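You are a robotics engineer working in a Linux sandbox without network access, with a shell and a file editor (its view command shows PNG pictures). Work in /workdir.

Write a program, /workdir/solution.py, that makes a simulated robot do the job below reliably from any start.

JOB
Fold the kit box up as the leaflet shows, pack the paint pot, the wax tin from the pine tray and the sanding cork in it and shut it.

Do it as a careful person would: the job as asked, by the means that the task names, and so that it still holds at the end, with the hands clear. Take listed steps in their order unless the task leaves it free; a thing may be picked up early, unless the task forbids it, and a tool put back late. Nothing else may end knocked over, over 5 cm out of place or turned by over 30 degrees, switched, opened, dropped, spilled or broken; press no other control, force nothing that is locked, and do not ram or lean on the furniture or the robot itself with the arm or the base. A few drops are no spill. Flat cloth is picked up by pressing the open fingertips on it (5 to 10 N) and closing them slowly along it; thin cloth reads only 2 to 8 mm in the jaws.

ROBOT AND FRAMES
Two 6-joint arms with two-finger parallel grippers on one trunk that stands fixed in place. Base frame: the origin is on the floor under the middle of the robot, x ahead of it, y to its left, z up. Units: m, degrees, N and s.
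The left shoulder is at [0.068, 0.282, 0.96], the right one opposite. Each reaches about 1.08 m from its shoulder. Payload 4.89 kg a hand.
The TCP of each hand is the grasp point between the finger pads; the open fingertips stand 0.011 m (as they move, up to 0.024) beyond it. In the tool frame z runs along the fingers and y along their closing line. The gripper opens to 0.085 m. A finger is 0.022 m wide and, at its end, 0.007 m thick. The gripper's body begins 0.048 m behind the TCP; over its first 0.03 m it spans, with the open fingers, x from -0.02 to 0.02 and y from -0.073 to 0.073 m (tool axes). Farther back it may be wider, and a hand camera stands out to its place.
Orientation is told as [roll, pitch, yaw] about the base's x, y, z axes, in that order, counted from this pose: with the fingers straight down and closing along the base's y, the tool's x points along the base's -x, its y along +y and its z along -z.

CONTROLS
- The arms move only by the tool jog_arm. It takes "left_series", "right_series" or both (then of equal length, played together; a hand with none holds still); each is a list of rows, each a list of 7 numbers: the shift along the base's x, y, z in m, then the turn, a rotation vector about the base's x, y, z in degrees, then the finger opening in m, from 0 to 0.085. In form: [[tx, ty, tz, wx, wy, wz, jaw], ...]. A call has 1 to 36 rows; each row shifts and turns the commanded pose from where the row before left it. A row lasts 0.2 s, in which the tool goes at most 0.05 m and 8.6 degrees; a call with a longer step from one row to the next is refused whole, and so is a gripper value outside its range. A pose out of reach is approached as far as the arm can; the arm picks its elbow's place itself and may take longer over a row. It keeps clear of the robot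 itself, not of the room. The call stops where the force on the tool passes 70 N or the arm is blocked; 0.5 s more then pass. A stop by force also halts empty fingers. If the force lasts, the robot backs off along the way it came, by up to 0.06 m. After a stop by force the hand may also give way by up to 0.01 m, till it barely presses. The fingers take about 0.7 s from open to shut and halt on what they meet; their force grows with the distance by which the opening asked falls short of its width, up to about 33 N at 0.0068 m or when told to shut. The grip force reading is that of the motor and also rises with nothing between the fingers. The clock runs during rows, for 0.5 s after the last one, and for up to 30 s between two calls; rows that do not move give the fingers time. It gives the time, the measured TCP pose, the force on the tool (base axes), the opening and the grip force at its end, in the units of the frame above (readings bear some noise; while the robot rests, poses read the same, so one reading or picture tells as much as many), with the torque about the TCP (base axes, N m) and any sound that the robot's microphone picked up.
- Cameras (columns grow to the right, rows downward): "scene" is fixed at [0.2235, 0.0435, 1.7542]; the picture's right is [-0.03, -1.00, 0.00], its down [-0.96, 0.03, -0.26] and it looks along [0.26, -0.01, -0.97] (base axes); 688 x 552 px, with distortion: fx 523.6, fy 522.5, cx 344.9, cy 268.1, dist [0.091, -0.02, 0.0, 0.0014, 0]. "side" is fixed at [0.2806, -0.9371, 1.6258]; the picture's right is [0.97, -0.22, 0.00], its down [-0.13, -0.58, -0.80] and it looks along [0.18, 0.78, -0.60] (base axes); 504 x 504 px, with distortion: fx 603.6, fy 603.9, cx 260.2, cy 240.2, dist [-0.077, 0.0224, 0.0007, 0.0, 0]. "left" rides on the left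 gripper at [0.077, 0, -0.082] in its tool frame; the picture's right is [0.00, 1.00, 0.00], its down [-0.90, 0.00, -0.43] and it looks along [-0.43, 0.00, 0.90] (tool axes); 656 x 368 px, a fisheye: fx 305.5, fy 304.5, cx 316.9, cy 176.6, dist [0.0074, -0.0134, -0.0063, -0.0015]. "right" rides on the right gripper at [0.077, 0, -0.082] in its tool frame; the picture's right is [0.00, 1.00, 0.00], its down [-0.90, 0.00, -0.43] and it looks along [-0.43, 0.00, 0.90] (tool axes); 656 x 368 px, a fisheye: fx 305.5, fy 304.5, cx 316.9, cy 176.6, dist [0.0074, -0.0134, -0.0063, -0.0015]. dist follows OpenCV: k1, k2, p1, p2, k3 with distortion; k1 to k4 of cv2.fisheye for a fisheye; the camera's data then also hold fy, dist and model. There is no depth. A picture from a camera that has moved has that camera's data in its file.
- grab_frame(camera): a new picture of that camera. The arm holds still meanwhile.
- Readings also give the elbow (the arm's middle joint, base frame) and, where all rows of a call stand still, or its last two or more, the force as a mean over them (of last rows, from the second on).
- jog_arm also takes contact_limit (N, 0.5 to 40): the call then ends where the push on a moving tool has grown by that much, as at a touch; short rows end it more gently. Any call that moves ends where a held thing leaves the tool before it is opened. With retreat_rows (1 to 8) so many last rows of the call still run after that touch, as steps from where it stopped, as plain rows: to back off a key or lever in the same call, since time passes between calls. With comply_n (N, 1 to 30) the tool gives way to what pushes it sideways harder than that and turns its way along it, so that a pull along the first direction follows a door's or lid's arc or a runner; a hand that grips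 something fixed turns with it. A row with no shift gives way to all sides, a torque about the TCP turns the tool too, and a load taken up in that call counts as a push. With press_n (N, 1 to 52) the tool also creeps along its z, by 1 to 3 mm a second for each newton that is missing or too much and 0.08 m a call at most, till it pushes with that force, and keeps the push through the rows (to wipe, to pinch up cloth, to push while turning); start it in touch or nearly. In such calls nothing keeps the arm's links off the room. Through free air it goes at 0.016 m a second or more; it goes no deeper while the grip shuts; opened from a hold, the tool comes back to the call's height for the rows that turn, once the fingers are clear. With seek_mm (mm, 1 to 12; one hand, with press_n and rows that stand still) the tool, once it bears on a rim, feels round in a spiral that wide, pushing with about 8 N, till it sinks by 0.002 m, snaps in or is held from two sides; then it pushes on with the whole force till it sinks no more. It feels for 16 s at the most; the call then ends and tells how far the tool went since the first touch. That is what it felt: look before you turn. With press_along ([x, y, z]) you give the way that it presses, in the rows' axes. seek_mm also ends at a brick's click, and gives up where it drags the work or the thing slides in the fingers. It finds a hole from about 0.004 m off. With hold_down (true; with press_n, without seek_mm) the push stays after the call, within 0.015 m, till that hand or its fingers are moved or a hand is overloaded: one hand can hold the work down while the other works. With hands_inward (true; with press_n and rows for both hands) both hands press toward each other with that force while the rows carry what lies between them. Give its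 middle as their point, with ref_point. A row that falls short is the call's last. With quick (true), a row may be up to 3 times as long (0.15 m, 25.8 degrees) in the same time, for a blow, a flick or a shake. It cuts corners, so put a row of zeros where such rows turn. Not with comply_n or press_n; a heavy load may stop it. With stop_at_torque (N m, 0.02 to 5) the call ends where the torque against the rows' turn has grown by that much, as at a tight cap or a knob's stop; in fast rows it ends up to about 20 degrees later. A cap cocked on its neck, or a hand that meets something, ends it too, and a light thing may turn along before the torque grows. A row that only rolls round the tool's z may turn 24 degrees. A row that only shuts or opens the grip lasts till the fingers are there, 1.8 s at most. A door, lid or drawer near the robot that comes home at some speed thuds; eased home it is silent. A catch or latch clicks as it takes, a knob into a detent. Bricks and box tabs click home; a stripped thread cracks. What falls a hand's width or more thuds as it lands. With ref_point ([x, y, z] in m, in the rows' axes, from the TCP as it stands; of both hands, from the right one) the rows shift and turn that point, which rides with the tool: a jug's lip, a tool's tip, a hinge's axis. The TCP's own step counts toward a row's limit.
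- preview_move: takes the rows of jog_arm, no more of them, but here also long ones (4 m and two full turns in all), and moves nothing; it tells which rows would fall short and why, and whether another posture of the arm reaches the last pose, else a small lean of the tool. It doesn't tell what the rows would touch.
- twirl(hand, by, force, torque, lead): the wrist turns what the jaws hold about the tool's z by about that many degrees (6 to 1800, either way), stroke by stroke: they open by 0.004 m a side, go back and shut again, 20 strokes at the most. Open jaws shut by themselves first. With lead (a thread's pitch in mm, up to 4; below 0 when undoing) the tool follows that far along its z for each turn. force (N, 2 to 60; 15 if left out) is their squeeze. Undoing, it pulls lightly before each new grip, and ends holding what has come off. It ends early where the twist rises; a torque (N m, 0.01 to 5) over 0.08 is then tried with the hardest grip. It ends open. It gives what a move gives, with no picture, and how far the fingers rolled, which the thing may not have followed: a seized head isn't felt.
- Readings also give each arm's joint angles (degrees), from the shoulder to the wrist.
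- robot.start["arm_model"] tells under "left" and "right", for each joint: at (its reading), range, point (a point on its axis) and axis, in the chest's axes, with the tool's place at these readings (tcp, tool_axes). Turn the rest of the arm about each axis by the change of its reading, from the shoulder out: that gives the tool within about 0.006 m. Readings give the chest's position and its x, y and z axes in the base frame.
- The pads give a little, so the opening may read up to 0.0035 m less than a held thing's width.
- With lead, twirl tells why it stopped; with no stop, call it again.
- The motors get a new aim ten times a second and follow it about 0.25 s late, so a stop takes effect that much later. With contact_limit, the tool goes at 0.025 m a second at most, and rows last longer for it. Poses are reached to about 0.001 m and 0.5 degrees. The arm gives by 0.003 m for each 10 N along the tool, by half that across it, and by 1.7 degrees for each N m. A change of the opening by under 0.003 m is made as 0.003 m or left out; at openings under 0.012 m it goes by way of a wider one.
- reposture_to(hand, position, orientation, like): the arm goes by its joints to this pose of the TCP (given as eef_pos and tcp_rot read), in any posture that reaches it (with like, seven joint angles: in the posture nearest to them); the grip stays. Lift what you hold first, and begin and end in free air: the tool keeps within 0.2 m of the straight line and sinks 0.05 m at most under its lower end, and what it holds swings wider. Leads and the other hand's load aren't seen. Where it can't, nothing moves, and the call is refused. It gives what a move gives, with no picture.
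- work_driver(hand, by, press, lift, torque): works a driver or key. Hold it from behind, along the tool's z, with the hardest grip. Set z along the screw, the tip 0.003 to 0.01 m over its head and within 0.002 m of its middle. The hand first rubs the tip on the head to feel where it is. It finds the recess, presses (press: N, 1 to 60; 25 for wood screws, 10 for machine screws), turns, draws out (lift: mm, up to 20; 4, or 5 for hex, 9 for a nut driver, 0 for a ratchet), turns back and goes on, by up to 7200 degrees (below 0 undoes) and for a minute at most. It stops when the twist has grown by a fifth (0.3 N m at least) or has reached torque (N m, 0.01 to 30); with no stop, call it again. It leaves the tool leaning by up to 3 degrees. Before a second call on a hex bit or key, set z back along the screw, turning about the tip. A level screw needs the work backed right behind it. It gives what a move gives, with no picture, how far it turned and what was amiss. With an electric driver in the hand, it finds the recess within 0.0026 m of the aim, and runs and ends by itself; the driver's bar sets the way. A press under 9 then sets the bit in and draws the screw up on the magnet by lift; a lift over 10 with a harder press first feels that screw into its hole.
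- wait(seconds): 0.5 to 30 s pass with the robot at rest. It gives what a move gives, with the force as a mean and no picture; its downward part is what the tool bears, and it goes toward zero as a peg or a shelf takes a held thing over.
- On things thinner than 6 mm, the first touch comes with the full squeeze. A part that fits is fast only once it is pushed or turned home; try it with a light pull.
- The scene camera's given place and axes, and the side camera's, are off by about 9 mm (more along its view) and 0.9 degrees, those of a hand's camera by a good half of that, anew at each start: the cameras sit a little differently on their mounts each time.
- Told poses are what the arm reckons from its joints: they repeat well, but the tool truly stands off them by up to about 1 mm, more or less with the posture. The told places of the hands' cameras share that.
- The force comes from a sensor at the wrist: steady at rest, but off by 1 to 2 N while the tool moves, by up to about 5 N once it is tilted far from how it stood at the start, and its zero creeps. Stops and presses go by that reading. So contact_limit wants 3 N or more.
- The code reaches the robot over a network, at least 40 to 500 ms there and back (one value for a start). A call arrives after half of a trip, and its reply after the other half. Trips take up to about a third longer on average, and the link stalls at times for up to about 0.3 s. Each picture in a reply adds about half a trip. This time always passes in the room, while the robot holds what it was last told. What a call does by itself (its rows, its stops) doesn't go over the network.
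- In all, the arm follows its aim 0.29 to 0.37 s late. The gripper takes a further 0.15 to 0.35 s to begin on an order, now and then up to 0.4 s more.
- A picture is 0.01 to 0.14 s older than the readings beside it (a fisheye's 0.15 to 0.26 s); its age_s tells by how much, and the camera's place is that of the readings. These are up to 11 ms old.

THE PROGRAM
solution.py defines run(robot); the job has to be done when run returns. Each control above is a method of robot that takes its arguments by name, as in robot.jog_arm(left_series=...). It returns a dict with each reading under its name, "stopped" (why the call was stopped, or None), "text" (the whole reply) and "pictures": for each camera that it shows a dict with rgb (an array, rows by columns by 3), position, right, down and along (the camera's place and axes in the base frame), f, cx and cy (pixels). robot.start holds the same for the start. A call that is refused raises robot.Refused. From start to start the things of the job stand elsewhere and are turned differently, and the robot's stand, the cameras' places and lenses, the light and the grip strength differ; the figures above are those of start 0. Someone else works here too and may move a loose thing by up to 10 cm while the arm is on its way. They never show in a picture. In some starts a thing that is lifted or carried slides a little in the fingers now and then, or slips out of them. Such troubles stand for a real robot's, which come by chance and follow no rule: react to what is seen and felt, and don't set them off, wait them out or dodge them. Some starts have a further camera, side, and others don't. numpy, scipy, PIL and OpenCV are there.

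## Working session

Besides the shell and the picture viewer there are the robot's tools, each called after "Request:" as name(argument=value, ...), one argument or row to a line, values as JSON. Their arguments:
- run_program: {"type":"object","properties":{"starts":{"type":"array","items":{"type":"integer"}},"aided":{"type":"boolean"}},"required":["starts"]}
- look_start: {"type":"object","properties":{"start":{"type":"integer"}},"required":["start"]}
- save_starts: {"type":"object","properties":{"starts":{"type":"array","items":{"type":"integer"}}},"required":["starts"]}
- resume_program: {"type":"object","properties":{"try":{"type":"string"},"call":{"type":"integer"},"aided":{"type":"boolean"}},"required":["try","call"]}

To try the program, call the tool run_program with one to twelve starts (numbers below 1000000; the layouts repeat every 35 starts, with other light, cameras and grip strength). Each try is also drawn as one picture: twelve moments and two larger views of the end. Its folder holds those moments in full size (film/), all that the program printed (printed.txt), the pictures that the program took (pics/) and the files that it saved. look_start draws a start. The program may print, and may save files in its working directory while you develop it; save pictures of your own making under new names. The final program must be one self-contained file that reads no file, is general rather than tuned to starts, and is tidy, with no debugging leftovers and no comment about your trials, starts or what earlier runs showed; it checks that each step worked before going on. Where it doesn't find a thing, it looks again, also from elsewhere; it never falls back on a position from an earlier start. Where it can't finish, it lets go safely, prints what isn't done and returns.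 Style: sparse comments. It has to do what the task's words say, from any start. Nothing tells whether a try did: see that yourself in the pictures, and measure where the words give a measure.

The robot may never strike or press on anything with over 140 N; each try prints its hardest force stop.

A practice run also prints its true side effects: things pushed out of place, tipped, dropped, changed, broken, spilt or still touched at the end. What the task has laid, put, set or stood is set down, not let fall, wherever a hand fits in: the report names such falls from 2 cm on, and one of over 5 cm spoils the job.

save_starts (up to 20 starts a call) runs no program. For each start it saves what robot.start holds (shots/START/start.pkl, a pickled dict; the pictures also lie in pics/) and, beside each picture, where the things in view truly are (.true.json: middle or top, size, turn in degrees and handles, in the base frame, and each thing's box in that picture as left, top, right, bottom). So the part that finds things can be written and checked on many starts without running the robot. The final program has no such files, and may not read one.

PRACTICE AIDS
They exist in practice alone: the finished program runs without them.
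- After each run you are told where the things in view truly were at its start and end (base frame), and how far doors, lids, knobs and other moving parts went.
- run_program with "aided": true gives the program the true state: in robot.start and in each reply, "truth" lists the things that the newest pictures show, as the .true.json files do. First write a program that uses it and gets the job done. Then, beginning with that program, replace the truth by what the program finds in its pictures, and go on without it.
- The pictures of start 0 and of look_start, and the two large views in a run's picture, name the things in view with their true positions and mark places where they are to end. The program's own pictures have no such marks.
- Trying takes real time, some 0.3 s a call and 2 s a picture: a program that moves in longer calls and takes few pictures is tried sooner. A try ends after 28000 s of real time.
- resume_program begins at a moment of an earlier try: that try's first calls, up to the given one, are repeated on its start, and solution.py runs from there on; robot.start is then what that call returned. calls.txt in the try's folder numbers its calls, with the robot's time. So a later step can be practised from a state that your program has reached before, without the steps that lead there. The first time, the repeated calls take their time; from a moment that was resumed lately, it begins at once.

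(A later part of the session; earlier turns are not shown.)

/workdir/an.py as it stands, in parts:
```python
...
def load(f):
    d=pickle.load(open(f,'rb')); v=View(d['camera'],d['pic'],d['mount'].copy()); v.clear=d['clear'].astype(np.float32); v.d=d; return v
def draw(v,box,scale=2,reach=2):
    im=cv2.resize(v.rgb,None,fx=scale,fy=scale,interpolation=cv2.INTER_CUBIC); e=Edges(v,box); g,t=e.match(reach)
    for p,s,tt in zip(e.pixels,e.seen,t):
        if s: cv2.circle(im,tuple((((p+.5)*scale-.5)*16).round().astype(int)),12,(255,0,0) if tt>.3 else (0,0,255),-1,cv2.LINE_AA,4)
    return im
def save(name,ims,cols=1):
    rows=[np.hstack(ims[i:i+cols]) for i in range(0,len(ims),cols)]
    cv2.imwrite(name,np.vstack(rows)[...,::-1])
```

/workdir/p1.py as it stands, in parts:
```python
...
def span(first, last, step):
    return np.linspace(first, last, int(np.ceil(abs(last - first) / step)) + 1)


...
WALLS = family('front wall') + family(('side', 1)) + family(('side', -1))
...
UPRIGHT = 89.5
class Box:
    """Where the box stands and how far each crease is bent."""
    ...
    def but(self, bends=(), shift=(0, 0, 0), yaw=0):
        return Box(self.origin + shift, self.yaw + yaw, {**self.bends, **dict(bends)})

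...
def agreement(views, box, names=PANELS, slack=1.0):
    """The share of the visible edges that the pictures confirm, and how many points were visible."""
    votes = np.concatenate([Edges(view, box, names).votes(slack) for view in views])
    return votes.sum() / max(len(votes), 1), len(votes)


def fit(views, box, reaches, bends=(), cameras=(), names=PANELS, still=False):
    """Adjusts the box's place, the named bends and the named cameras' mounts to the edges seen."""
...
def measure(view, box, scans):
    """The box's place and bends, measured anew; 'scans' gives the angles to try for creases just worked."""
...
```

```bash
cd /workdir && cat p1.py
```

```text
"""Folds the kit box, packs it and shuts it.

Lengths are in mm and angles in degrees. The box frame lies on the table under the middle of the
box's floor: u points to the lid, v to the left, z up.
"""
import re

import cv2
import numpy as np
from scipy.optimize import least_squares
from scipy.spatial.transform import Rotation

X, Y, Z = np.eye(3)
DOWN = np.diag([-1.0, 1.0, -1.0])
CARD = 1.6
TABLE = 740.0
NEAREST_X, FARTHEST_Y = 165, 585


class Trouble(Exception):
    pass


def V(*values):
    return np.array(values, float)


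def sin(angle):
    return np.sin(np.radians(angle))


def cos(angle):
    return np.cos(np.radians(angle))


def wrap(angle, period=360):
    return (angle + period / 2) % period - period / 2


def heading(vector):
    return np.degrees(np.arctan2(vector[1], vector[0]))


def unit(vectors):
    return vectors / np.maximum(np.linalg.norm(vectors, axis=-1, keepdims=True), 1e-9)


def span(first, last, step):
    return np.linspace(first, last, int(np.ceil(abs(last - first) / step)) + 1)


def turn(rotvec):
    return cv2.Rodrigues(np.radians(np.array(rotvec, float)))[0]


def flat_turn(angle):
    return turn(Z * angle)[:2, :2]


# ---------------------------------------------------------------- the box's cutting pattern

class Panel:
    """A convex piece of the blank. 'cut' lists its free edges, 'folds' the creases that show once bent."""

    def __init__(self, parent, hinge, out, outline, cut, folds=()):
        self.parent, self.hinge = parent, V(*hinge, CARD / 2)
        self.axis = np.cross(V(*out, 0), Z)
        self.outline = np.array(outline, float)
        along = unit(np.roll(self.outline, -1, 0) - self.outline)
        normals = np.c_[along[:, 1], -along[:, 0]]
        self.normals = normals * np.sign((self.outline[0] - self.outline.mean(0)) @ normals[0])
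        self.offsets = (self.normals * self.outline).sum(1)
        points, outward, self.creases = [], [], []
        for i, crease in [(i, None) for i in cut] + list(folds):
            a, b = self.outline[i], self.outline[(i + 1) % len(outline)]
            count = max(1, int(np.linalg.norm(b - a) / 4))
            for share in (np.arange(count) + 0.5) / count:
                points.append([*(a + (b - a) * share + self.normals[i] * (CARD / 2 if crease else 0)), CARD / 2])
                outward.append([*self.normals[i], 0])
                self.creases.append(crease)
        self.points, self.outward = np.reshape(points, (-1, 3)), np.reshape(outward, (-1, 3))


def cutting_pattern():
    def strip(parent, u0, u1, v0, v1, cut=(1, 3), folds=()):
        return Panel(parent, (u0, 0), (np.sign(u1), 0), [(u0, -v0), (u0, v0), (u1, v1), (u1, -v1)], cut, folds)

    panels = {
        'floor': strip(None, -69.5, 69.5, 83.5, 83.5, ()),
        'front wall': strip('floor', -69.5, -122.5, 83.5, 83.5),
        'wall top': strip('front wall', -122.5, -127.3, 81, 81, (), [(0, 'wall top'), (2, 'inner wall')]),
        'inner wall': strip('wall top', -127.3, -180.3, 81, 78.5, (1, 2, 3)),
        'back wall': strip('floor', 69.5, 122.6, 83.5, 83.5),
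        'lid': strip('back wall', 122.6, 254.7, 80, 80, (), enumerate(['lid', ('wing', 1), 'flap', ('wing', -1)])),
        'flap': strip('lid', 254.7, 300, 75, 64, (1, 2, 3)),
    }
    wing = [(249, 80), (126.5, 80), (129.5, 91), (138, 103), (155, 115), (179, 126), (232, 126)]
    ear = [(67.3, 85.5), (67.3, 135.5), (106, 135.5), (126.5, 125), (126.5, 85.5)]
    for s in (1, -1):
        panels['side', s] = Panel('floor', (0, s * 83.5), (0, s),
                                  [(-67.3, s * 83.5), (67.3, s * 83.5), (67.3, s * 136.5), (-67.3, s * 136.5)], (2,))
        panels['wing', s] = Panel('lid', (0, s * 80), (0, s), [(u, s * v) for u, v in wing], range(1, 7))
        for e in (1, -1):
            panels['ear', s, e] = Panel(('side', s), (e * 67.3, 0), (e, 0), [(e * u, s * v) for u, v in ear], (1, 2, 3))
    return panels


PANELS = cutting_pattern()


def family(name):
    return [name] + [n for child, panel in PANELS.items() if panel.parent == name for n in family(child)]


WALLS = family('front wall') + family(('side', 1)) + family(('side', -1))
ROLLED_IN = [('ear', 1, -1), ('ear', -1, -1), 'inner wall']
UPRIGHT = 89.5


class Box:
    """Where the box stands and how far each crease is bent."""

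    def __init__(self, origin, yaw, bends=()):
        self.origin, self.yaw = np.array(origin, float), float(yaw)
        self.bends = {**dict.fromkeys(PANELS, 0.0), **dict(bends)}

    @property
    def axes(self):
        return turn(Z * self.yaw)

    @property
    def locked(self):
        return all(self.bends[name] == UPRIGHT for name in WALLS)

    def but(self, bends=(), shift=(0, 0, 0), yaw=0):
        return Box(self.origin + shift, self.yaw + yaw, {**self.bends, **dict(bends)})

    def local(self, point):
        return (point - self.origin) @ self.axes

    def placed(self):
        poses = {None: (self.axes, self.origin)}
        for name, panel in PANELS.items():
            R, t = poses[panel.parent]
            bend = turn(panel.axis * self.bends[name])
            poses[name] = R @ bend, t + R @ (panel.hinge - bend @ panel.hinge)
        return poses

    def rim(self, names=PANELS):
        """Points along the cut edges, their outward directions and their panels' normals."""
        poses = self.placed()
        parts = [(PANELS[n].points @ poses[n][0].T + poses[n][1], PANELS[n].outward @ poses[n][0].T,
                  np.tile(poses[n][0][:, 2], (len(PANELS[n].points), 1))) for n in names]
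        return [np.vstack(column) for column in zip(*parts)]

    def kinds(self, names=PANELS):
        """For the points of rim(): which lie on cut edges, and which show at all."""
        creases = [(name, crease) for name in names for crease in PANELS[name].creases]
        shows = [self.bends[crease] > 60 if crease else not (self.locked and name in ROLLED_IN) for name, crease in creases]
        return np.array([not crease for _, crease in creases]), np.array(shows)

    def hides(self, points, eye):
        hidden = np.zeros(len(points), bool)
        poses = self.placed()
        for name, panel in PANELS.items():
            R, t = poses[name]
            a, b = (points - t) @ R - Z * CARD / 2, (eye - t) @ R - Z * CARD / 2
            crosses = (a[:, 2] * b[2] < 0) & (np.abs(a[:, 2]) > 1.2)
            hit = a[:, :2] + (b - a)[:, :2] * (a[:, 2] / np.where(crosses, a[:, 2] - b[2], 1))[:, None]
            hidden |= crosses & (hit @ panel.normals.T < panel.offsets + 1.5).all(1)
        return hidden


# ---------------------------------------------------------------- pictures

def sample(image, pixels, fill=0):
    flat = np.ascontiguousarray(pixels, np.float32).reshape(-1, 2)
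    grid = np.zeros((len(flat) // 1024 + 1, 1024, 2), np.float32)
    grid.reshape(-1, 2)[:len(flat)] = flat
    values = cv2.remap(image, grid, None, cv2.INTER_LINEAR, borderValue=fill)
    return values.reshape(-1, *image.shape[2:])[:len(flat)].reshape(pixels.shape[:-1] + image.shape[2:])


def disc(radius):
    return cv2.getStructuringElement(cv2.MORPH_ELLIPSE, (2 * radius + 1,) * 2)


class View:
    """One picture; 'mount' corrects the camera's told place (shift and turn in its own axes)."""

    def __init__(self, camera, picture, mount=np.zeros(6)):
        self.camera, self.lens, self.mount = camera, picture, mount
        self.rgb = np.ascontiguousarray(picture['rgb'], np.uint8)
        self.told = 1000 * V(*picture['position']), np.array([picture[k] for k in ('right', 'down', 'along')], float).T
        self.fisheye = picture.get('model') == 'fisheye'
        smooth = cv2.GaussianBlur(self.rgb.astype(np.float32), (0, 0), 0.6)
        self.grey = np.log(smooth.mean(2) + 20)
        self.blue = np.log(smooth[..., 2] + 20)
        bright = smooth.max(2)
        dark = (bright < 0.36 * np.median(bright[bright > 12])).astype(np.uint8)
        blocked = cv2.dilate(cv2.morphologyEx(dark, cv2.MORPH_OPEN, disc(4)), disc(6 if self.fisheye else 2))
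        blocked[:4] = blocked[-4:] = blocked[:, :4] = blocked[:, -4:] = 1
        self.clear = 1 - blocked.astype(np.float32)

    def pose(self):
        eye, axes = self.told
        return eye + axes @ self.mount[:3], axes @ turn(self.mount[3:])

    def project(self, points):
        eye, axes = self.pose()
        x, y, z = np.moveaxis((points - eye) @ axes, -1, 0)
        lens = self.lens
        k = list(lens.get('dist', ())) + [0] * 5
        if self.fisheye:
            r = np.maximum(np.hypot(x, y), 1e-9)
            t = np.minimum(np.arctan2(r, z), 1.45)
            scale = t * (1 + t**2 * (k[0] + t**2 * (k[1] + t**2 * (k[2] + t**2 * k[3])))) / r
            a, b = x * scale, y * scale
        else:
            x, y = x / np.maximum(z, 1), y / np.maximum(z, 1)
            r2 = np.minimum(x * x + y * y, 1.2)
            scale = 1 + r2 * (k[0] + r2 * (k[1] + r2 * k[4]))
            a = x * scale + 2 * k[2] * x * y + k[3] * (r2 + 2 * x * x)
            b = y * scale + k[2] * (r2 + 2 * y * y) + 2 * k[3] * x * y
        return np.stack([lens['cx'] + lens['f'] * a, lens['cy'] + lens.get('fy', lens['f']) * b], -1)

    def cover(self, corners):
        """Marks the convex body with these corners as blocking the view."""
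        cv2.fillConvexPoly(self.clear, cv2.convexHull(self.project(corners).round().astype(np.int32)), 0)

    def from_above(self, xs, ys, z):
        """The picture laid on a level plane: colours and visibility, indexed [x, y]."""
        pixels = self.project(np.stack(np.broadcast_arrays(xs[:, None], ys[None, :], z), -1))
        return sample(self.rgb, pixels).astype(np.float32), sample(self.clear, pixels) > 0.5


class Edges:
    """The box's cut edges as one view should show them.

    Card that lies flat is a bright step against the table; the cut face of a raised panel is a
    dark line, and a bare outline where it faces away.
    """

    def __init__(self, view, box, names=PANELS):
        self.view, self.names = view, names
        points, outward, normals = box.rim(names)
        eye = view.pose()[0]
        sight = unit(eye - points)
        cut, shows = box.kinds(names)
        self.flat = cut & (normals[:, 2] > 0.995) & (points[:, 2] < box.origin[2] + 4)
        self.scale = np.linalg.norm(eye - points, axis=1) / view.lens['f']
        self.face = cut & ~self.flat & ((sight * outward).sum(1) > 0.3)
        shows &= cut | ((sight * normals).sum(1) < 0)
        side = np.sign((sight * normals).sum(1)) * ~self.face
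        self.lift = side[:, None] * CARD / 2
        self.pixels = self.project(box)
        along = view.project(points + np.cross(normals, outward)) - view.project(points)
        across = unit(np.c_[along[:, 1], -along[:, 0]])
        spread = ((view.project(points + outward) - view.project(points)) * across).sum(1)
        self.across = across * np.where(spread < 0, -1, 1)[:, None]
        thick = ((view.project(points + normals * CARD) - view.project(points)) * across).sum(1)
        self.half = np.where(self.face, np.abs(thick) / 2 + 1.6, 1.4)
        self.seen = (shows & (sample(view.clear, self.pixels) > 0.9) & ~box.hides(points, eye)
                     & (np.linalg.norm(along, axis=1) * self.scale > 0.3) & (points[:, 2] > box.origin[2] - 3))

    def project(self, box):
        points, _, normals = box.rim(self.names)
        return self.view.project(points + normals * self.lift)

    def strength(self, offsets):
        """How well the picture shows each edge point, at these pixel offsets across the edge."""
        at = self.pixels[:, None] + self.across[:, None] * offsets[None, :, None]
        gap = (self.across * self.half[:, None])[:, None]
        step = sample(self.view.grey, at - gap) - sample(self.view.grey, at + gap)
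        line = np.minimum(sample(self.view.blue, at - gap), sample(self.view.blue, at + gap)) - sample(self.view.blue, at)
        value = np.where(self.flat[:, None], step, np.where(self.face[:, None], np.maximum(line, 0.35 * np.abs(step)), 0.6 * np.abs(step)))
        return value * (sample(self.view.clear, at) > 0.9) * self.seen[:, None]

    def votes(self, slack=1.0):
        """Per visible point: 1 where the edge is there, down to 0 where it is not."""
        return np.clip(self.strength(V(-slack, 0, slack)).max(1) / 0.14 - 0.2, 0, 1)[self.seen]

    def match(self, reach):
        """The pixel of the best edge within reach (mm) of each point, and how far to trust it."""
        limit = np.clip(reach / self.scale, 1.5, 30)
        offsets = np.arange(-np.ceil(limit.max()) - 1, np.ceil(limit.max()) + 1.1, 0.5)
        value = self.strength(offsets)
        inner = value[:, 1:-1]
        peaks = (inner >= value[:, :-2]) & (inner > value[:, 2:]) & (np.abs(offsets[1:-1]) <= limit[:, None])
        nearness = np.exp(-0.5 * (offsets[1:-1] / limit[:, None])**2)
        merit = np.where(peaks, np.minimum(inner, 0.2 + 0.2 * inner) * nearness, 0)
        best, rows = merit.argmax(1), np.arange(len(value))
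        a, b, c = (value[rows, best + k] for k in range(3))
        offset = offsets[best + 1] + 0.25 * (a - c) / np.minimum(a - 2 * b + c, -1e-6)
        trust = np.clip(merit.max(1) / 0.12 - 0.3, 0, 1) * np.where(self.flat | self.face, 1, 0.5)
        return self.pixels + self.across * offset[:, None], trust


def agreement(views, box, names=PANELS, slack=1.0):
    """The share of the visible edges that the pictures confirm, and how many points were visible."""
    votes = np.concatenate([Edges(view, box, names).votes(slack) for view in views])
    return votes.sum() / max(len(votes), 1), len(votes)


def fit(views, box, reaches, bends=(), cameras=(), names=PANELS, still=False):
    """Adjusts the box's place, the named bends and the named cameras' mounts to the edges seen."""
    first = {camera: next(view.mount for view in views if view.camera == camera) for camera in cameras}
    give = np.r_[[0.01 if still else 15] * 2, 0.01 if still else 4, [15] * len(bends), [5, 5, 5, 0.6, 0.6, 0.6] * len(cameras)]

    def applied(x):
        for view in views:
            if view.camera in first:
                i = 3 + len(bends) + 6 * cameras.index(view.camera)
                view.mount = first[view.camera] + x[i:i + 6]
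        return box.but({name: box.bends[name] + d for name, d in zip(bends, x[3:])}, V(x[0], x[1], 0), x[2])

    x = np.zeros(len(give))
    for reach in reaches:
        edges = [Edges(view, applied(x), names) for view in views]
        found = [e.match(reach) for e in edges]
        soft = max(0.5, reach / 4)

        def misfit(x):
            now = applied(x)
            gaps = [((e.project(now) - goal) * e.across).sum(1) * e.scale * trust for e, (goal, trust) in zip(edges, found)]
            return np.concatenate(gaps + [x / give])

        x = least_squares(misfit, x, loss='cauchy', f_scale=soft, x_scale=give, max_nfev=12).x
    return applied(x)


COUPLED = {'inner wall': ('wall top', (35, 112, 180), (0, 39, 90)), 'lid': ('back wall', (0, 80, 100, 180), (0, 80, 84, 89.5))}


def scan_bend(view, box, name, angles, names):
    """The box with that angle of a crease which the named panels' edges support best.

    The angle of a coupled crease includes the share that the crease before it takes.
    """
    before, totals, shares = COUPLED.get(name, ('floor', (0, 180), (0, 0)))
    expected = box.bends[name] + box.bends[before]

    def bent(angle):
        share = np.interp(angle, totals, shares)
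        return box.but({before: share, name: angle - share})

    def merit(angle):
        share, count = agreement([view], bent(angle), names)
        return share * count / (count + 12) - min(abs(angle - expected), 30) / 250

    return bent(max(angles, key=merit))


def measure(view, box, scans):
    """The box's place and bends, measured anew; 'scans' gives the angles to try for creases just worked."""
    def bent(names):
        return [name for name in names if abs(box.bends[name]) > 10 and not (box.locked and name in WALLS)
                and agreement([view], box, [name])[1] > 12]

    def moving(name):
        return family(COUPLED[name][0] if name in COUPLED else name)

    unsure = [child for name in scans for child in moving(name)]
    sure = [name for name in PANELS if name not in unsure]
    box = fit([view], box, (10, 4), bent(sure), names=sure)
    for name, angles in scans.items():
        later = [child for other in scans if other in family(name)[1:] for child in moving(other)]
        box = scan_bend(view, box, name, angles, [child for child in moving(name) if child not in later])
    box = fit([view], box, (3, 2), [*scans, *bent(name for name in PANELS if name not in scans)])
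    share, count = agreement([view], box)
    if share < 0.4 or count < 15:
        raise Trouble('the box is not where it was')
    return box


def search(view, box, xs, ys, yaws, slack):
    """Tries the box at every given place; returns the best few, by how many edges run the right way there."""
    dx, dy = (cv2.Sobel(view.grey, cv2.CV_32F, *order, scale=1 / 8) for order in ((1, 0), (0, 1)))
    size, way = np.hypot(dx, dy), np.degrees(np.arctan2(dy, dx))
    points, outward, normals = box.but(shift=-box.origin * (1, 1, 0), yaw=-box.yaw).rim()
    keep = np.flatnonzero(box.kinds()[1] & ~box.hides(box.rim()[0], view.pose()[0]))[::4]
    points, along = points[keep], np.cross(normals, outward)[keep]
    radius = int(np.ceil(slack * view.lens['f'] / np.linalg.norm(view.pose()[0] - box.origin)))
    maps = np.array([cv2.GaussianBlur(cv2.dilate(np.clip(size / 0.03 - 0.5, 0, 1) * view.clear * (np.abs(wrap(way - 15 * i, 180)) < 14),
                                                 disc(radius)), (0, 0), radius / 2) for i in range(12)])
    maps = np.where(view.clear > 0, maps, 0.3)
    places = np.stack(np.broadcast_arrays(xs[:, None], ys[None, :], 0.0), -1).reshape(-1, 1, 3)
    best = []
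    for yaw in yaws:
        R = turn(Z * yaw)
        middle = box.origin * (1, 1, 0) + points @ R.T
        run = view.project(middle + along @ R.T) - view.project(middle)
        bins = np.round((heading(run.T) + 90) / 15).astype(int) % 12
        at = np.clip(view.project(places + points @ R.T).round().astype(int), 0, V(*view.grey.shape[::-1]).astype(int) - 1)
        scores = maps[bins, at[..., 1], at[..., 0]].mean(1)
        best.append((scores.max(), yaw, places[scores.argmax(), 0]))
    best.sort(key=lambda entry: -entry[0])
    return [Box(place + Z * box.origin[2], yaw, box.bends) for _, yaw, place in best[:6]]


def find_box(view, box, xs, ys, yaws, slack):
    fits = [fit([view], trial, (1.4 * slack, 0.7 * slack, 0.4 * slack)) for trial in search(view, box, xs, ys, yaws, slack)[:4]]
    return max(fits, key=lambda trial: agreement([view], trial, slack=1.5)[0])


# ---------------------------------------------------------------- the table and the tray

def chroma(rgb):
    logs = np.log(rgb + 10)
    return np.stack([logs[..., 0] - logs[..., 2], logs[..., 1] - (logs[..., 0] + logs[..., 2]) / 2], -1)


def find_front_edge(view, table):
    """The x of the table's front edge: the last long line across the picture before the things."""
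    xs, ys = span(140, 350, 1), span(-120, 540, 4)
    rgb, seen = view.from_above(xs, ys, table)
    logs = cv2.blur(np.log(rgb + 20), (5, 1))
    step = np.abs(logs[4:] - logs[:-4]).max(2)
    usable = seen[4:] | seen[:-4]
    lines = (np.clip(step / 0.05 - 0.4, 0, 1) * usable).sum(1) / np.maximum(usable.sum(1), 40)
    strong = np.flatnonzero(lines > 0.62)
    if not len(strong):
        return None
    near = np.arange(max(strong[-1] - 6, 0), strong[-1] + 1)
    return xs[2 + near[np.median(step[near], axis=1).argmax()]]


def find_far_things(view, box, front):
    """For each y, the x from which the table is no longer bare."""
    xs, ys = span(front + 480, front + 640, 2), span(-200, 560, 5)
    rgb, seen = view.from_above(xs, ys, box.origin[2])
    logs = cv2.blur(np.log(rgb + 20), (3, 2))
    change = np.abs(logs[4:] - logs[:-4]).max(2) > 0.13
    places = box.local(np.stack(np.broadcast_arrays(xs[2:-2, None], ys[None, :], 0), -1))[..., :2]
    blank = np.min([outside(panel.outline, places) for panel in PANELS.values()], 0) < 14
    taken = (change | ~seen[2:-2]) & ~blank
    taken[-1] = True
    first = np.pad(xs[2 + taken.argmax(0)], 3, 'edge')
    return ys, np.median(np.lib.stride_tricks.sliding_window_view(first, 7), axis=1)


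def find_tray(view, table):
    """The tray's four corners."""
    xs, ys = span(180, 720, 2), span(-340, 300, 2)
    rgb, seen = view.from_above(xs, ys, table + 10)
    tint = chroma(rgb)[..., 0]
    wood = ((tint - np.median(tint[seen]) > 0.3) & seen).astype(np.uint8)
    wood = cv2.morphologyEx(cv2.morphologyEx(wood, cv2.MORPH_OPEN, disc(1)), cv2.MORPH_CLOSE, disc(4))
    outlines = cv2.findContours(wood, cv2.RETR_EXTERNAL, cv2.CHAIN_APPROX_SIMPLE)[0]
    rects = [cv2.minAreaRect(outline) for outline in outlines]
    rects = [rect for rect in rects if 80 < 2 * min(rect[1]) < 130 and 200 < 2 * max(rect[1]) < 280]
    if not rects:
        return None
    return V(xs[0], ys[0]) + 2 * cv2.boxPoints(max(rects, key=lambda rect: rect[1][0] * rect[1][1]))[:, ::-1]


def outside(polygon, points):
    """Roughly how far points lie outside a convex polygon (below zero within it)."""
    along = unit(np.roll(polygon, -1, 0) - polygon)
    normals = np.c_[along[:, 1], -along[:, 0]]
    normals *= np.sign((polygon[0] - polygon.mean(0)) @ normals[0])
    return (points @ normals.T - (normals * polygon).sum(1)).max(-1)


class Table:
    """The free part of the table, and ways for the box across it."""

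    def __init__(self, front, far, tray):
        self.front, self.far, self.tray = front, far, tray

    def crowding(self, outline, places, yaw):
        points = places[:, None] + outline @ flat_turn(yaw).T
        x, y = points[..., 0], points[..., 1]
        gaps = np.stack([outside(self.tray, points) - 12, np.interp(y, *self.far) - x - 8, x - NEAREST_X, FARTHEST_Y - y])
        return (np.minimum(gaps.min(2), 0)**2).sum(0)

    def spot(self, outline, wish, yaw, around=150):
        """The clear place nearest to the one wished for."""
        steps = span(-around, around, 5)
        places = V(*wish) + np.stack(np.meshgrid(steps, steps), -1).reshape(-1, 2)
        cost = self.crowding(outline, places, yaw) + 0.3 * np.linalg.norm(places - wish, axis=1)
        return places[cost.argmin()]

    def way(self, outline, box, goal, yaw):
        """Places and turns that first draw the box clear and then bring it round to the goal."""
        middle = V((outline[:, 0].min() + outline[:, 0].max()) / 2, 0)
        place, end = box.origin[:2] + flat_turn(box.yaw) @ middle, goal + flat_turn(yaw) @ middle
        yaws = box.yaw + span(0, wrap(yaw - box.yaw), 5)
        way = []
        for i, angle in enumerate(yaws):
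            place = self.spot(outline - middle, place + (end - place) * min(i, 1) / (len(yaws) - i), angle, 40 if i else 90)
            way.append((place - flat_turn(angle) @ middle, angle))
        return way + [(goal, yaws[-1])]


# ---------------------------------------------------------------- the things to pack

class Item:
    """A thing's top face: oblong, or round with a rim of the given width about its label.

    'tint' weighs red, green and blue so that the label, or the oblong, stands out from its border.
    """

    def __init__(self, name, length, width, height, rim, tint, spot):
        self.name, self.length, self.width, self.height, self.rim = name, length, width, height, rim
        self.tint, self.spot = V(*tint), V(*spot, 0)

    def depth(self, points):
        """How far points, given about the thing's middle, lie within its outline."""
        if self.rim:
            return self.width / 2 - np.linalg.norm(points, axis=-1)
        return (V(self.length, self.width) / 2 - np.abs(points)).min(-1)

    def find(self, view, middle, floor, around):
        """The best match within 'around' of the middle: its score, its place and its turn."""
        steps = span(-around - 44, around + 44, 1)
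        rgb, seen = view.from_above(middle[0] + steps, middle[1] + steps, floor + self.height)
        logs = np.log(cv2.GaussianBlur(rgb, (0, 0), 0.7) + 10)
        dx, dy = np.gradient(logs - 0.65 * logs.mean(2, keepdims=True), axis=(0, 1))
        xx, xy, yy = (dx * dx).sum(2), (dx * dy).sum(2), (dy * dy).sum(2)
        edges = np.array([xx - yy, 2 * xy]) / (xx + yy + 0.015**2) * seen
        tint = logs @ self.tint
        grid = np.moveaxis(np.mgrid[-44:45, -44:45], 0, -1)

        def mean(image, weights, signs=1):
            return cv2.filter2D(image, -1, weights * signs / weights.sum())[44:-44, 44:-44]

        def match(yaw):
            depth = self.depth(grid @ flat_turn(yaw))
            way = 2 * heading(np.gradient(depth))
            lines = np.exp(-depth**2) + np.exp(-(depth - self.rim)**2)
            border = np.abs(depth - self.rim / 2) < 1 if self.rim else np.abs(depth + 4) < 2
            contrast = np.clip(mean(tint, depth > self.rim + 1) - mean(tint, border), -1, 1)
            score = (mean(edges[0], lines, cos(way)) + mean(edges[1], lines, sin(way))) * (0.6 + 0.4 * contrast)
            return score.max(), middle - around + np.unravel_index(score.argmax(), score.shape), yaw

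        best = max(map(match, [0] if self.rim else np.arange(-90, 90, 5)), key=lambda found: found[0])
        return best if self.rim else max(map(match, best[2] + np.arange(-4, 5)), key=lambda found: found[0])


ITEMS = [Item('paint pot', 46, 46, 25, 3, (-8, 0, 8), (-29, 31)),
         Item('wax tin', 52, 52, 20, 3.5, (7, 0, -7), (32, 29)),
         Item('sanding cork', 70, 45, 20, 0, (16, -16, 0), (0, -32))]
```

```bash
cd /workdir && cat e.py && cat runs/037_start23/log.txt | cut -c1-220 | head -120
```

```text
def run(robot):
    j=Job(robot); a=j.arms; j.box=Box((0,0,740),0)
    out=open('map.txt','w')
    def prev(hand,way):
        aim,jaw=dict(a.aim),dict(a.jaw)
        rows=a.rows(hand,[{hand:(V(0,0,740)+t,R,jw)} for t,R,jw in way]); a.aim,a.jaw=aim,jaw
        try: r=robot.preview_move(**{hand+'_series':rows}); return r['text']
        except robot.Refused as e: return 'REFUSED '+str(e)
    j.park()
    for yaw in (0,-45,-90,50):
      for z in (32,95):
        for y in (260,300,340):
            t=prev('left',[(V(430,y,150),tool(yaw=yaw),85)]+[(V(x,y,z),tool(yaw=yaw),85) for x in range(430,279,-10)])
            print('L',yaw,z,y,'|',t.replace('\n',' / '),file=out)
    a.move('left',[(V(440,200,150),tool(90,15,-155),0),(V(440,200,12),tool(90,15,-155),0)])
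    a.move('right',[(V(300,-50,150),tool(),0)])
    for name,R,jw in (('y0',tool(),0),('y90',tool(yaw=90),0),('y45',tool(yaw=45),0),('l25',tool(180,25,90),85),('l12',tool(180,12,90),85)):
      for z in (5,60,110):
        for x in (205,235,265):
            t=prev('right',[(V(x,20,z),R,jw)]+[(V(x,y,z),R,jw) for y in range(100,251,10)])
            print('R',name,z,x,'|',t.replace('\n',' / '),file=out)
    out.close()
[6 8s] overl 439,189,141 err -7.5,-0.1,-0.5
[6 8s] -- locate
[12 19s] overl 439,189,141 err -7.2,-0.5,-0.5
[27 39s] calib 446,190,143 err 0.1,1.0,0.5
[27 39s] left [-0.6  4.   8.3 -0.   0.3 -0.3] z 740.2
[29 43s] == survey
[35 49s] overl 447,189,142 err 0.8,0.2,0.4
[51 77s] overl 451,195,143 err 0.2,0.3,-0.4
[62 103s] overl 401,210,11 err 0.6,1.0,0.1
[72 122s] overl 405,218,-0 err 0.5,0.8,-0.3
[77 132s] overr 414,216,-1 err 9.0,-1.5,-0.9
[92 151s] calib 405,217,-0 err 0.5,-0.3,-0.3
[92 151s] right [ 1.   0.2  3.5  0.6 -0.  -0.1] z 740.2
[92 151s] == lay_out
[103 168s] lookl 405,219,-0 err 0.1,1.6,-0.2
[115 186s] lookl 406,218,-0 err 0.7,1.4,-0.3 sL=7(7)
[127 204s] lookl 406,218,-0 err 1.1,1.4,-0.3 sL=35(35)
[134 224s] lookl 406,219,-0 err 0.2,1.9,-0.3 sL=85(84)
[147 241s] lookr 405,217,-0 err 0.2,-0.5,-0.2
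[158 257s] lookr 406,217,-0 err 0.8,-0.1,-0.2 sR=35(35)
[165 277s] lookr 406,216,-0 err 0.9,-0.5,-0.1 sR=84(84)
[165 277s] == raise_sides
[175 290s] lookr 406,217,-0 err 1.0,-1.0,-0.2
[192 347s] lookr 407,218,-0 err 0.7,-0.4,-0.1 sR=79(79) eRb=88(89) eRf=87(88)
[202 361s] lookl 406,220,0 err 0.2,0.7,0.0 eLb=4(-1)
[221 419s] lookl 407,220,-0 err 1.0,0.7,-0.1 sL=77(78) eLb=88(88) eLf=41(41)
[230 438s] lookl 407,220,-0 err 1.4,0.8,-0.1
[239 457s] lookl 407,220,-0 err 1.4,0.9,-0.2
[239 457s] TROUBLE in turn_ears_in an ear does not stay in tips [ -0.4  95.2 129.6] [  1.  -27.    4.2]
[243 468s] -- let_go
[249 474s] overl 405,214,0 err 1.0,0.7,0.1
[249 474s] -- locate
[249 474s] -- recover
[259 492s] lookl 405,215,-0 err 1.2,0.7,-0.0
[268 513s] lookl 405,215,-0 err 1.2,0.9,-0.0
[270 517s] jog_arm stopped in row 2 (left hand): the force on the tool passed its limit at 78 N (the readings are from after the  []
[270 517s] TROUBLE in fold_ear stopped in row 2 (left hand): the force on the tool passed its limit at 78 N (the readings are from after the stop); the commanded pose is now the measured one tips [-87.9 117.7  53.8] [  0
[273 526s] -- let_go
[279 532s] overl 405,210,1 err 0.8,-4.3,1.2 sL=78(85)
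[279 532s] -- locate
[279 532s] -- recover
[285 539s] overl 405,210,1 err 1.0,-3.9,1.1 sL=78(85)
[295 554s] overl 410,216,-1 err 0.8,0.3,0.4 sL=78(85)
[306 573s] lookl 410,217,-1 err 1.2,0.9,0.4 sL=84(85)
[314 592s] lookl 410,217,-1 err 1.4,1.1,0.4 sL=78(78) eLf=49(50)
[322 611s] lookl 410,217,-1 err 0.4,1.1,0.3 eLf=55(55)
[330 629s] lookl 410,217,-1 err 0.4,1.3,0.3 eLf=99(99)
[330 629s] == turn_ears_in
[353 667s] TROUBLE in lock_front the hand fell short by 35 mm tips [35.8 20.   2. ] [-195.5  -14.1   89.9]
[355 669s] TROUBLE in let_go the hand fell short by 31 mm tips [31.9 24.4 10.4] [-195.1  -13.9   89.7]
[357 671s] TROUBLE in let_go the hand fell short by 40 mm tips [31.9 24.4 10.4] [-195.1  -13.9   89.7]
[359 673s] TROUBLE in let_go the hand fell short by 40 mm tips [31.9 24.4 10.4] [-195.1  -13.9   89.7]
[361 675s] TROUBLE in let_go the hand fell short by 40 mm tips [31.9 24.4 10.4] [-195.1  -13.9   89.7]
```

```bash
cd /workdir && cat runs/037_start25/log.txt | cut -c1-200 | head -120
```

```text
[6 8s] overl 472,267,120 err -1.5,2.6,0.3
[6 8s] -- locate
[12 19s] overl 473,266,120 err -1.1,1.8,0.3
[27 38s] calib 474,265,120 err -0.5,1.0,0.1
[27 38s] left [ 4.3 -0.7  7.1  0.3 -0.3  1.1] z 740.6
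[29 42s] == survey
[35 48s] overl 473,265,120 err -0.5,1.0,0.1
[47 75s] overl 432,262,1 err 0.8,0.1,-0.3
[52 85s] overr 437,253,2 err 6.3,-9.5,0.6
[67 104s] calib 432,261,1 err 1.3,-0.6,-0.0
[67 104s] right [ 0.9  1.5  9.   0.2  0.8 -0.1] z 740.6
[67 104s] == lay_out
[78 122s] lookl 431,263,1 err 0.2,1.1,-0.3
[89 138s] lookl 431,263,1 err 0.3,0.8,-0.3 sL=6(5)
[102 156s] lookl 431,263,1 err 0.1,0.7,-0.3 sL=35(35)
[109 176s] lookl 432,263,1 err 0.6,1.5,-0.5 sL=85(84)
[122 194s] lookr 433,261,1 err 1.5,-0.0,-0.0
[134 212s] lookr 433,262,1 err 2.0,-0.4,0.1 sR=35(35)
[141 232s] lookr 433,261,1 err 1.8,-0.8,0.1 sR=84(84)
[141 232s] == raise_sides
[147 242s] overl 431,262,1 err 1.0,1.3,-0.2
[157 259s] overl 432,223,2 err 1.2,1.6,-0.5
[167 276s] lookr 433,221,2 err 2.0,-0.9,-0.1
[184 335s] lookr 433,221,2 err 1.1,-0.5,-0.1 sR=78(78) eRb=88(89) eRf=88(89)
[194 350s] lookl 432,223,2 err 0.1,0.9,-0.3 eLb=5(-1)
[211 408s] lookl 432,223,2 err 0.3,1.3,-0.3 sL=77(77) eLb=89(88) eLf=88(89)
[211 408s] == turn_ears_in
[243 468s] TROUBLE in roll_front the hand fell short by 25 mm tips [33.2 19.2  1.9] [-186.   -30.8   75.8]
[246 478s] -- let_go
[252 485s] overl 431,223,2 err 0.6,0.3,-0.1 front=47(49) inner=31(28)
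[252 485s] -- locate
[252 485s] -- recover
[258 492s] overl 431,223,2 err 0.7,0.4,-0.1
[269 509s] overl 437,186,3 err 1.5,0.6,-0.3
[285 546s] TROUBLE in seat_tabs the front wall is not in the fingers tips [35.4 19.7  2.2] [-66.5 -30.   25.3]
[289 558s] -- let_go
[295 564s] overl 455,184,3 err 0.8,-3.3,0.5 front=42(52) inner=35(54) sR=78(84)
[295 564s] -- locate
[295 564s] -- recover
[301 572s] overl 456,184,3 err 1.6,-3.1,0.5 front=42(52) inner=35(54) sR=78(84)
[312 592s] overl 434,208,1 err 1.7,-3.5,0.9 front=42(51) inner=35(54) sR=78(84)
[325 617s] TROUBLE in roll_front the hand fell short by 26 mm tips [34.6 20.   2.2] [-187.1  -29.3   76.5]
[328 627s] -- let_go
[334 633s] overl 432,214,0 err 0.6,0.8,0.1 front=47(50) top=11(1) inner=47(54) sL=83(84) sR=83(84)
[334 633s] -- locate
[334 633s] -- recover
[340 640s] overl 432,214,0 err 0.5,0.7,0.1 top=11(1) inner=47(54)
[350 656s] overl 435,189,1 err 0.5,0.9,-0.7 top=11(1) inner=47(54)
[370 705s] jog_arm  ['heard: click, click']
[378 715s] == lock_front
[384 725s] overl 438,189,2 err -0.2,0.7,-0.4
[393 744s] overl 365,200,-1 err 0.3,0.7,0.4
[403 762s] lookr 367,199,-0 err 1.9,-0.1,0.5
[415 779s] lookr 367,199,-1 err 1.7,-0.2,0.4 flap=36(33)
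[422 790s] lookr 367,199,-1 err 1.9,-0.1,0.4 flap=49(49)
[434 807s] lookr 366,199,-0 err 1.2,-1.2,0.6
[445 823s] lookr 366,199,-0 err 1.2,-1.0,0.6 wR=35(36)
[452 843s] lookr 366,199,-0 err 1.4,-1.2,0.6 wR=86(87)
[464 859s] lookl 365,201,-1 err 0.2,0.7,0.3
[476 877s] lookl 365,201,-1 err 0.3,0.6,0.4 wL=36(35)
[483 898s] lookl 365,201,-1 err 0.2,1.2,0.3 wL=87(86)
[483 898s] == crease_lid
[489 905s] lookr 365,198,-1 err 0.2,-0.6,0.5
[504 940s] lookr 365,198,-1 err 1.2,-0.8,0.1 back=34(34)
[506 945s] == raise_back
[518 962s] pick paint pot [287.9  54.5] true (array([288.,  55., 756.]), 0) open 46.1
[521 968s] lookr 365,199,-1 err 0.9,-0.3,-0.2
[528 978s] lookr 365,199,-1 err 1.0,-0.0,-0.1
[528 978s] is_packed paint pot [337. 232.] true (array([336., 232., 754.]), 0) open 85.1
[538 993s] pick wax tin [312.9 -18.5] true (array([311., -18., 755.]), 1) open 51.5
[541 998s] lookr 365,199,-1 err 1.1,0.1,-0.3
[548 1008s] lookr 365,199,-1 err 0.9,0.0,-0.1
[548 1008s] is_packed wax tin [396.9 225. ] true (array([396., 226., 752.]), 0) open 85.1
[558 1023s] pick sanding cork [335.9 -91.5] true (array([336., -91., 755.]), 0) open 45.1
[561 1028s] lookr 365,199,-1 err 1.0,0.0,-0.1
[568 1038s] lookr 365,199,-1 err 0.7,-0.2,-0.2
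[568 1038s] is_packed sanding cork [363.7 165.8] true (array([364., 166., 752.]), 0) open 85.1
[568 1038s] == pack
[574 1049s] overl 364,200,-1 err -0.3,0.7,-0.2
[583 1069s] overl 428,174,-90 err -0.7,0.3,-0.3
[587 1075s] lookl 428,175,-90 err -0.7,1.0,-0.2 lid=8(-1)
[608 1127s] lookl 426,168,-90 err -1.1,-4.5,-0.1 back=90(88) lid=91(92) flap=68(88)
[609 1131s] == shut
```

```bash
cd /workdir && cat an.py; ls runs/037_start25 | head -80 | tr '\n' ' '; sed -n '236,290p' runs/037_start25/calls.txt | cut -c1-200
```

```text
import pickle,glob,sys
exec(open('p1.py').read())
np.set_printoptions(suppress=True,precision=2,linewidth=200)
def load(f):
    d=pickle.load(open(f,'rb')); v=View(d['camera'],d['pic'],d['mount'].copy()); v.clear=d['clear'].astype(np.float32); v.d=d; return v
def draw(v,box,scale=2,reach=2):
    im=cv2.resize(v.rgb,None,fx=scale,fy=scale,interpolation=cv2.INTER_CUBIC); e=Edges(v,box); g,t=e.match(reach)
    for p,s,tt in zip(e.pixels,e.seen,t):
        if s: cv2.circle(im,tuple((((p+.5)*scale-.5)*16).round().astype(int)),12,(255,0,0) if tt>.3 else (0,0,255),-1,cv2.LINE_AA,4)
    return im
def save(name,ims,cols=1):
    rows=[np.hstack(ims[i:i+cols]) for i in range(0,len(ims),cols)]
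    cv2.imwrite(name,np.vstack(rows)[...,::-1])
calls.txt film film.png log.txt pics printed.txt solution.py state_crease_lid.pkl state_lay_out.pkl state_lock_front.pkl state_pack.pkl state_raise_back.pkl state_raise_sides.pkl state_shut.pkl state_survey.pkl state_turn_ears_in.pkl v002.pkl v006.pkl v012.pkl v015.pkl v018.pkl v021.pkl v024.pkl v027.pkl v029.pkl v031.pkl v035.pkl v047.pkl v052.pkl v055.pkl v058.pkl v061.pkl v064.pkl v067.pkl v078.pkl v089.pkl v102.pkl v109.pkl v122.pkl v134.pkl v141.pkl v143.pkl v147.pkl v157.pkl v167.pkl v184.pkl v194.pkl v211.pkl v218.pkl v234.pkl v241.pkl v248.pkl v252.pkl v254.pkl v258.pkl v269.pkl v275.pkl v291.pkl v295.pkl v297.pkl v301.pkl v312.pkl v318.pkl v330.pkl v334.pkl v336.pkl v340.pkl v350.pkl v356.pkl v378.pkl v380.pkl v384.pkl v393.pkl v403.pkl v415.pkl v422.pkl v434.pkl v445.pkl v452.pkl v464.pkl 236 458.1 s wait
237 459.8 s jog_arm
238 460.7 s jog_arm
239 463.3 s jog_arm
240 464.4 s wait
241 464.4 s grab_frame
242 466.9 s jog_arm
243 467.8 s jog_arm
244 469.7 s jog_arm
245 471.6 s jog_arm
246 478.5 s jog_arm
247 479.6 s jog_arm
248 479.7 s grab_frame
249 481.7 s jog_arm
250 483.7 s jog_arm
251 484.8 s wait
252 484.9 s grab_frame
253 487.6 s jog_arm
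254 487.7 s grab_frame
255 488.8 s jog_arm
256 490.7 s jog_arm
257 491.8 s wait
258 491.8 s grab_frame
259 494.6 s jog_arm
260 495.6 s jog_arm
261 498.7 s jog_arm
262 500.4 s jog_arm
263 502.9 s jog_arm
264 504.1 s jog_arm
265 505.2 s jog_arm
266 506.7 s jog_arm
267 507.9 s jog_arm
268 508.9 s wait
269 509.0 s grab_frame
270 510.5 s jog_arm
271 513.8 s jog_arm
272 514.7 s jog_arm
273 520.0 s jog_arm
274 521.1 s wait
275 521.1 s grab_frame
276 522.6 s jog_arm
277 527.9 s jog_arm
278 529.7 s jog_arm
279 531.0 s jog_arm
280 532.4 s jog_arm
281 533.7 s jog_arm
282 536.0 s jog_arm
283 540.0 s jog_arm
284 544.9 s jog_arm
285 545.9 s jog_arm
286 547.9 s jog_arm
287 549.4 s jog_arm
288 552.0 s jog_arm
289 558.0 s jog_arm
290 559.1 s jog_arm
```

```bash
cd /workdir && cat > t5.py <<'EOF'
from an import *
ims=[]
for n in (241,275,318,356):
    v=load(f'runs/037_start25/v{n}.pkl'); d=v.d
    box=Box(*d['box']); t=d['true']
    rolled=fit([v],box.but(dict.fromkeys(WALLS,UPRIGHT)),(10,4,2))
    m=measure(v,box,{'front wall':span(0,96,2),'inner wall':span(0,182,2)})
    print(n,d['by'],'rolled',agreement([v],rolled,['wall top']),'meas',m.origin,round(m.yaw,1),[round(m.bends[k]) for k in('front wall','wall top','inner wall')],'true',t[0],t[1],[t[2][k] for k in('front wall','wall top','inner wall')])
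    ims.append(draw(v,m,1))
save('o.png',ims,2)
EOF
python3 t5.py
```

```text
241 measure_front rolled (np.float32(0.27667657), 80) meas [435.88 220.92 740.62] 2.1 [47, 1, 31] true [433. 221. 740.] 2.0 [49.2, 1.2, 28.1]
275 measure_front rolled (np.float32(0.30808854), 80) meas [438.39 185.07 740.62] 2.9 [42, 1, 35] true [435. 185. 740.] 3.0 [47.3, 1.2, 27.9]
318 measure_front rolled (np.float32(0.32375032), 80) meas [434.97 210.53 740.62] 0.2 [47, 11, 47] true [432. 211. 740.] 0.0 [50.6, 1.3, 53.8]
356 measure_front rolled (np.float32(0.29660848), 80) meas [437.76 188.56 740.62] 1.5 [43, 14, 50] true [435. 188. 740.] 2.0 [49.6, 1.3, 53.7]
```

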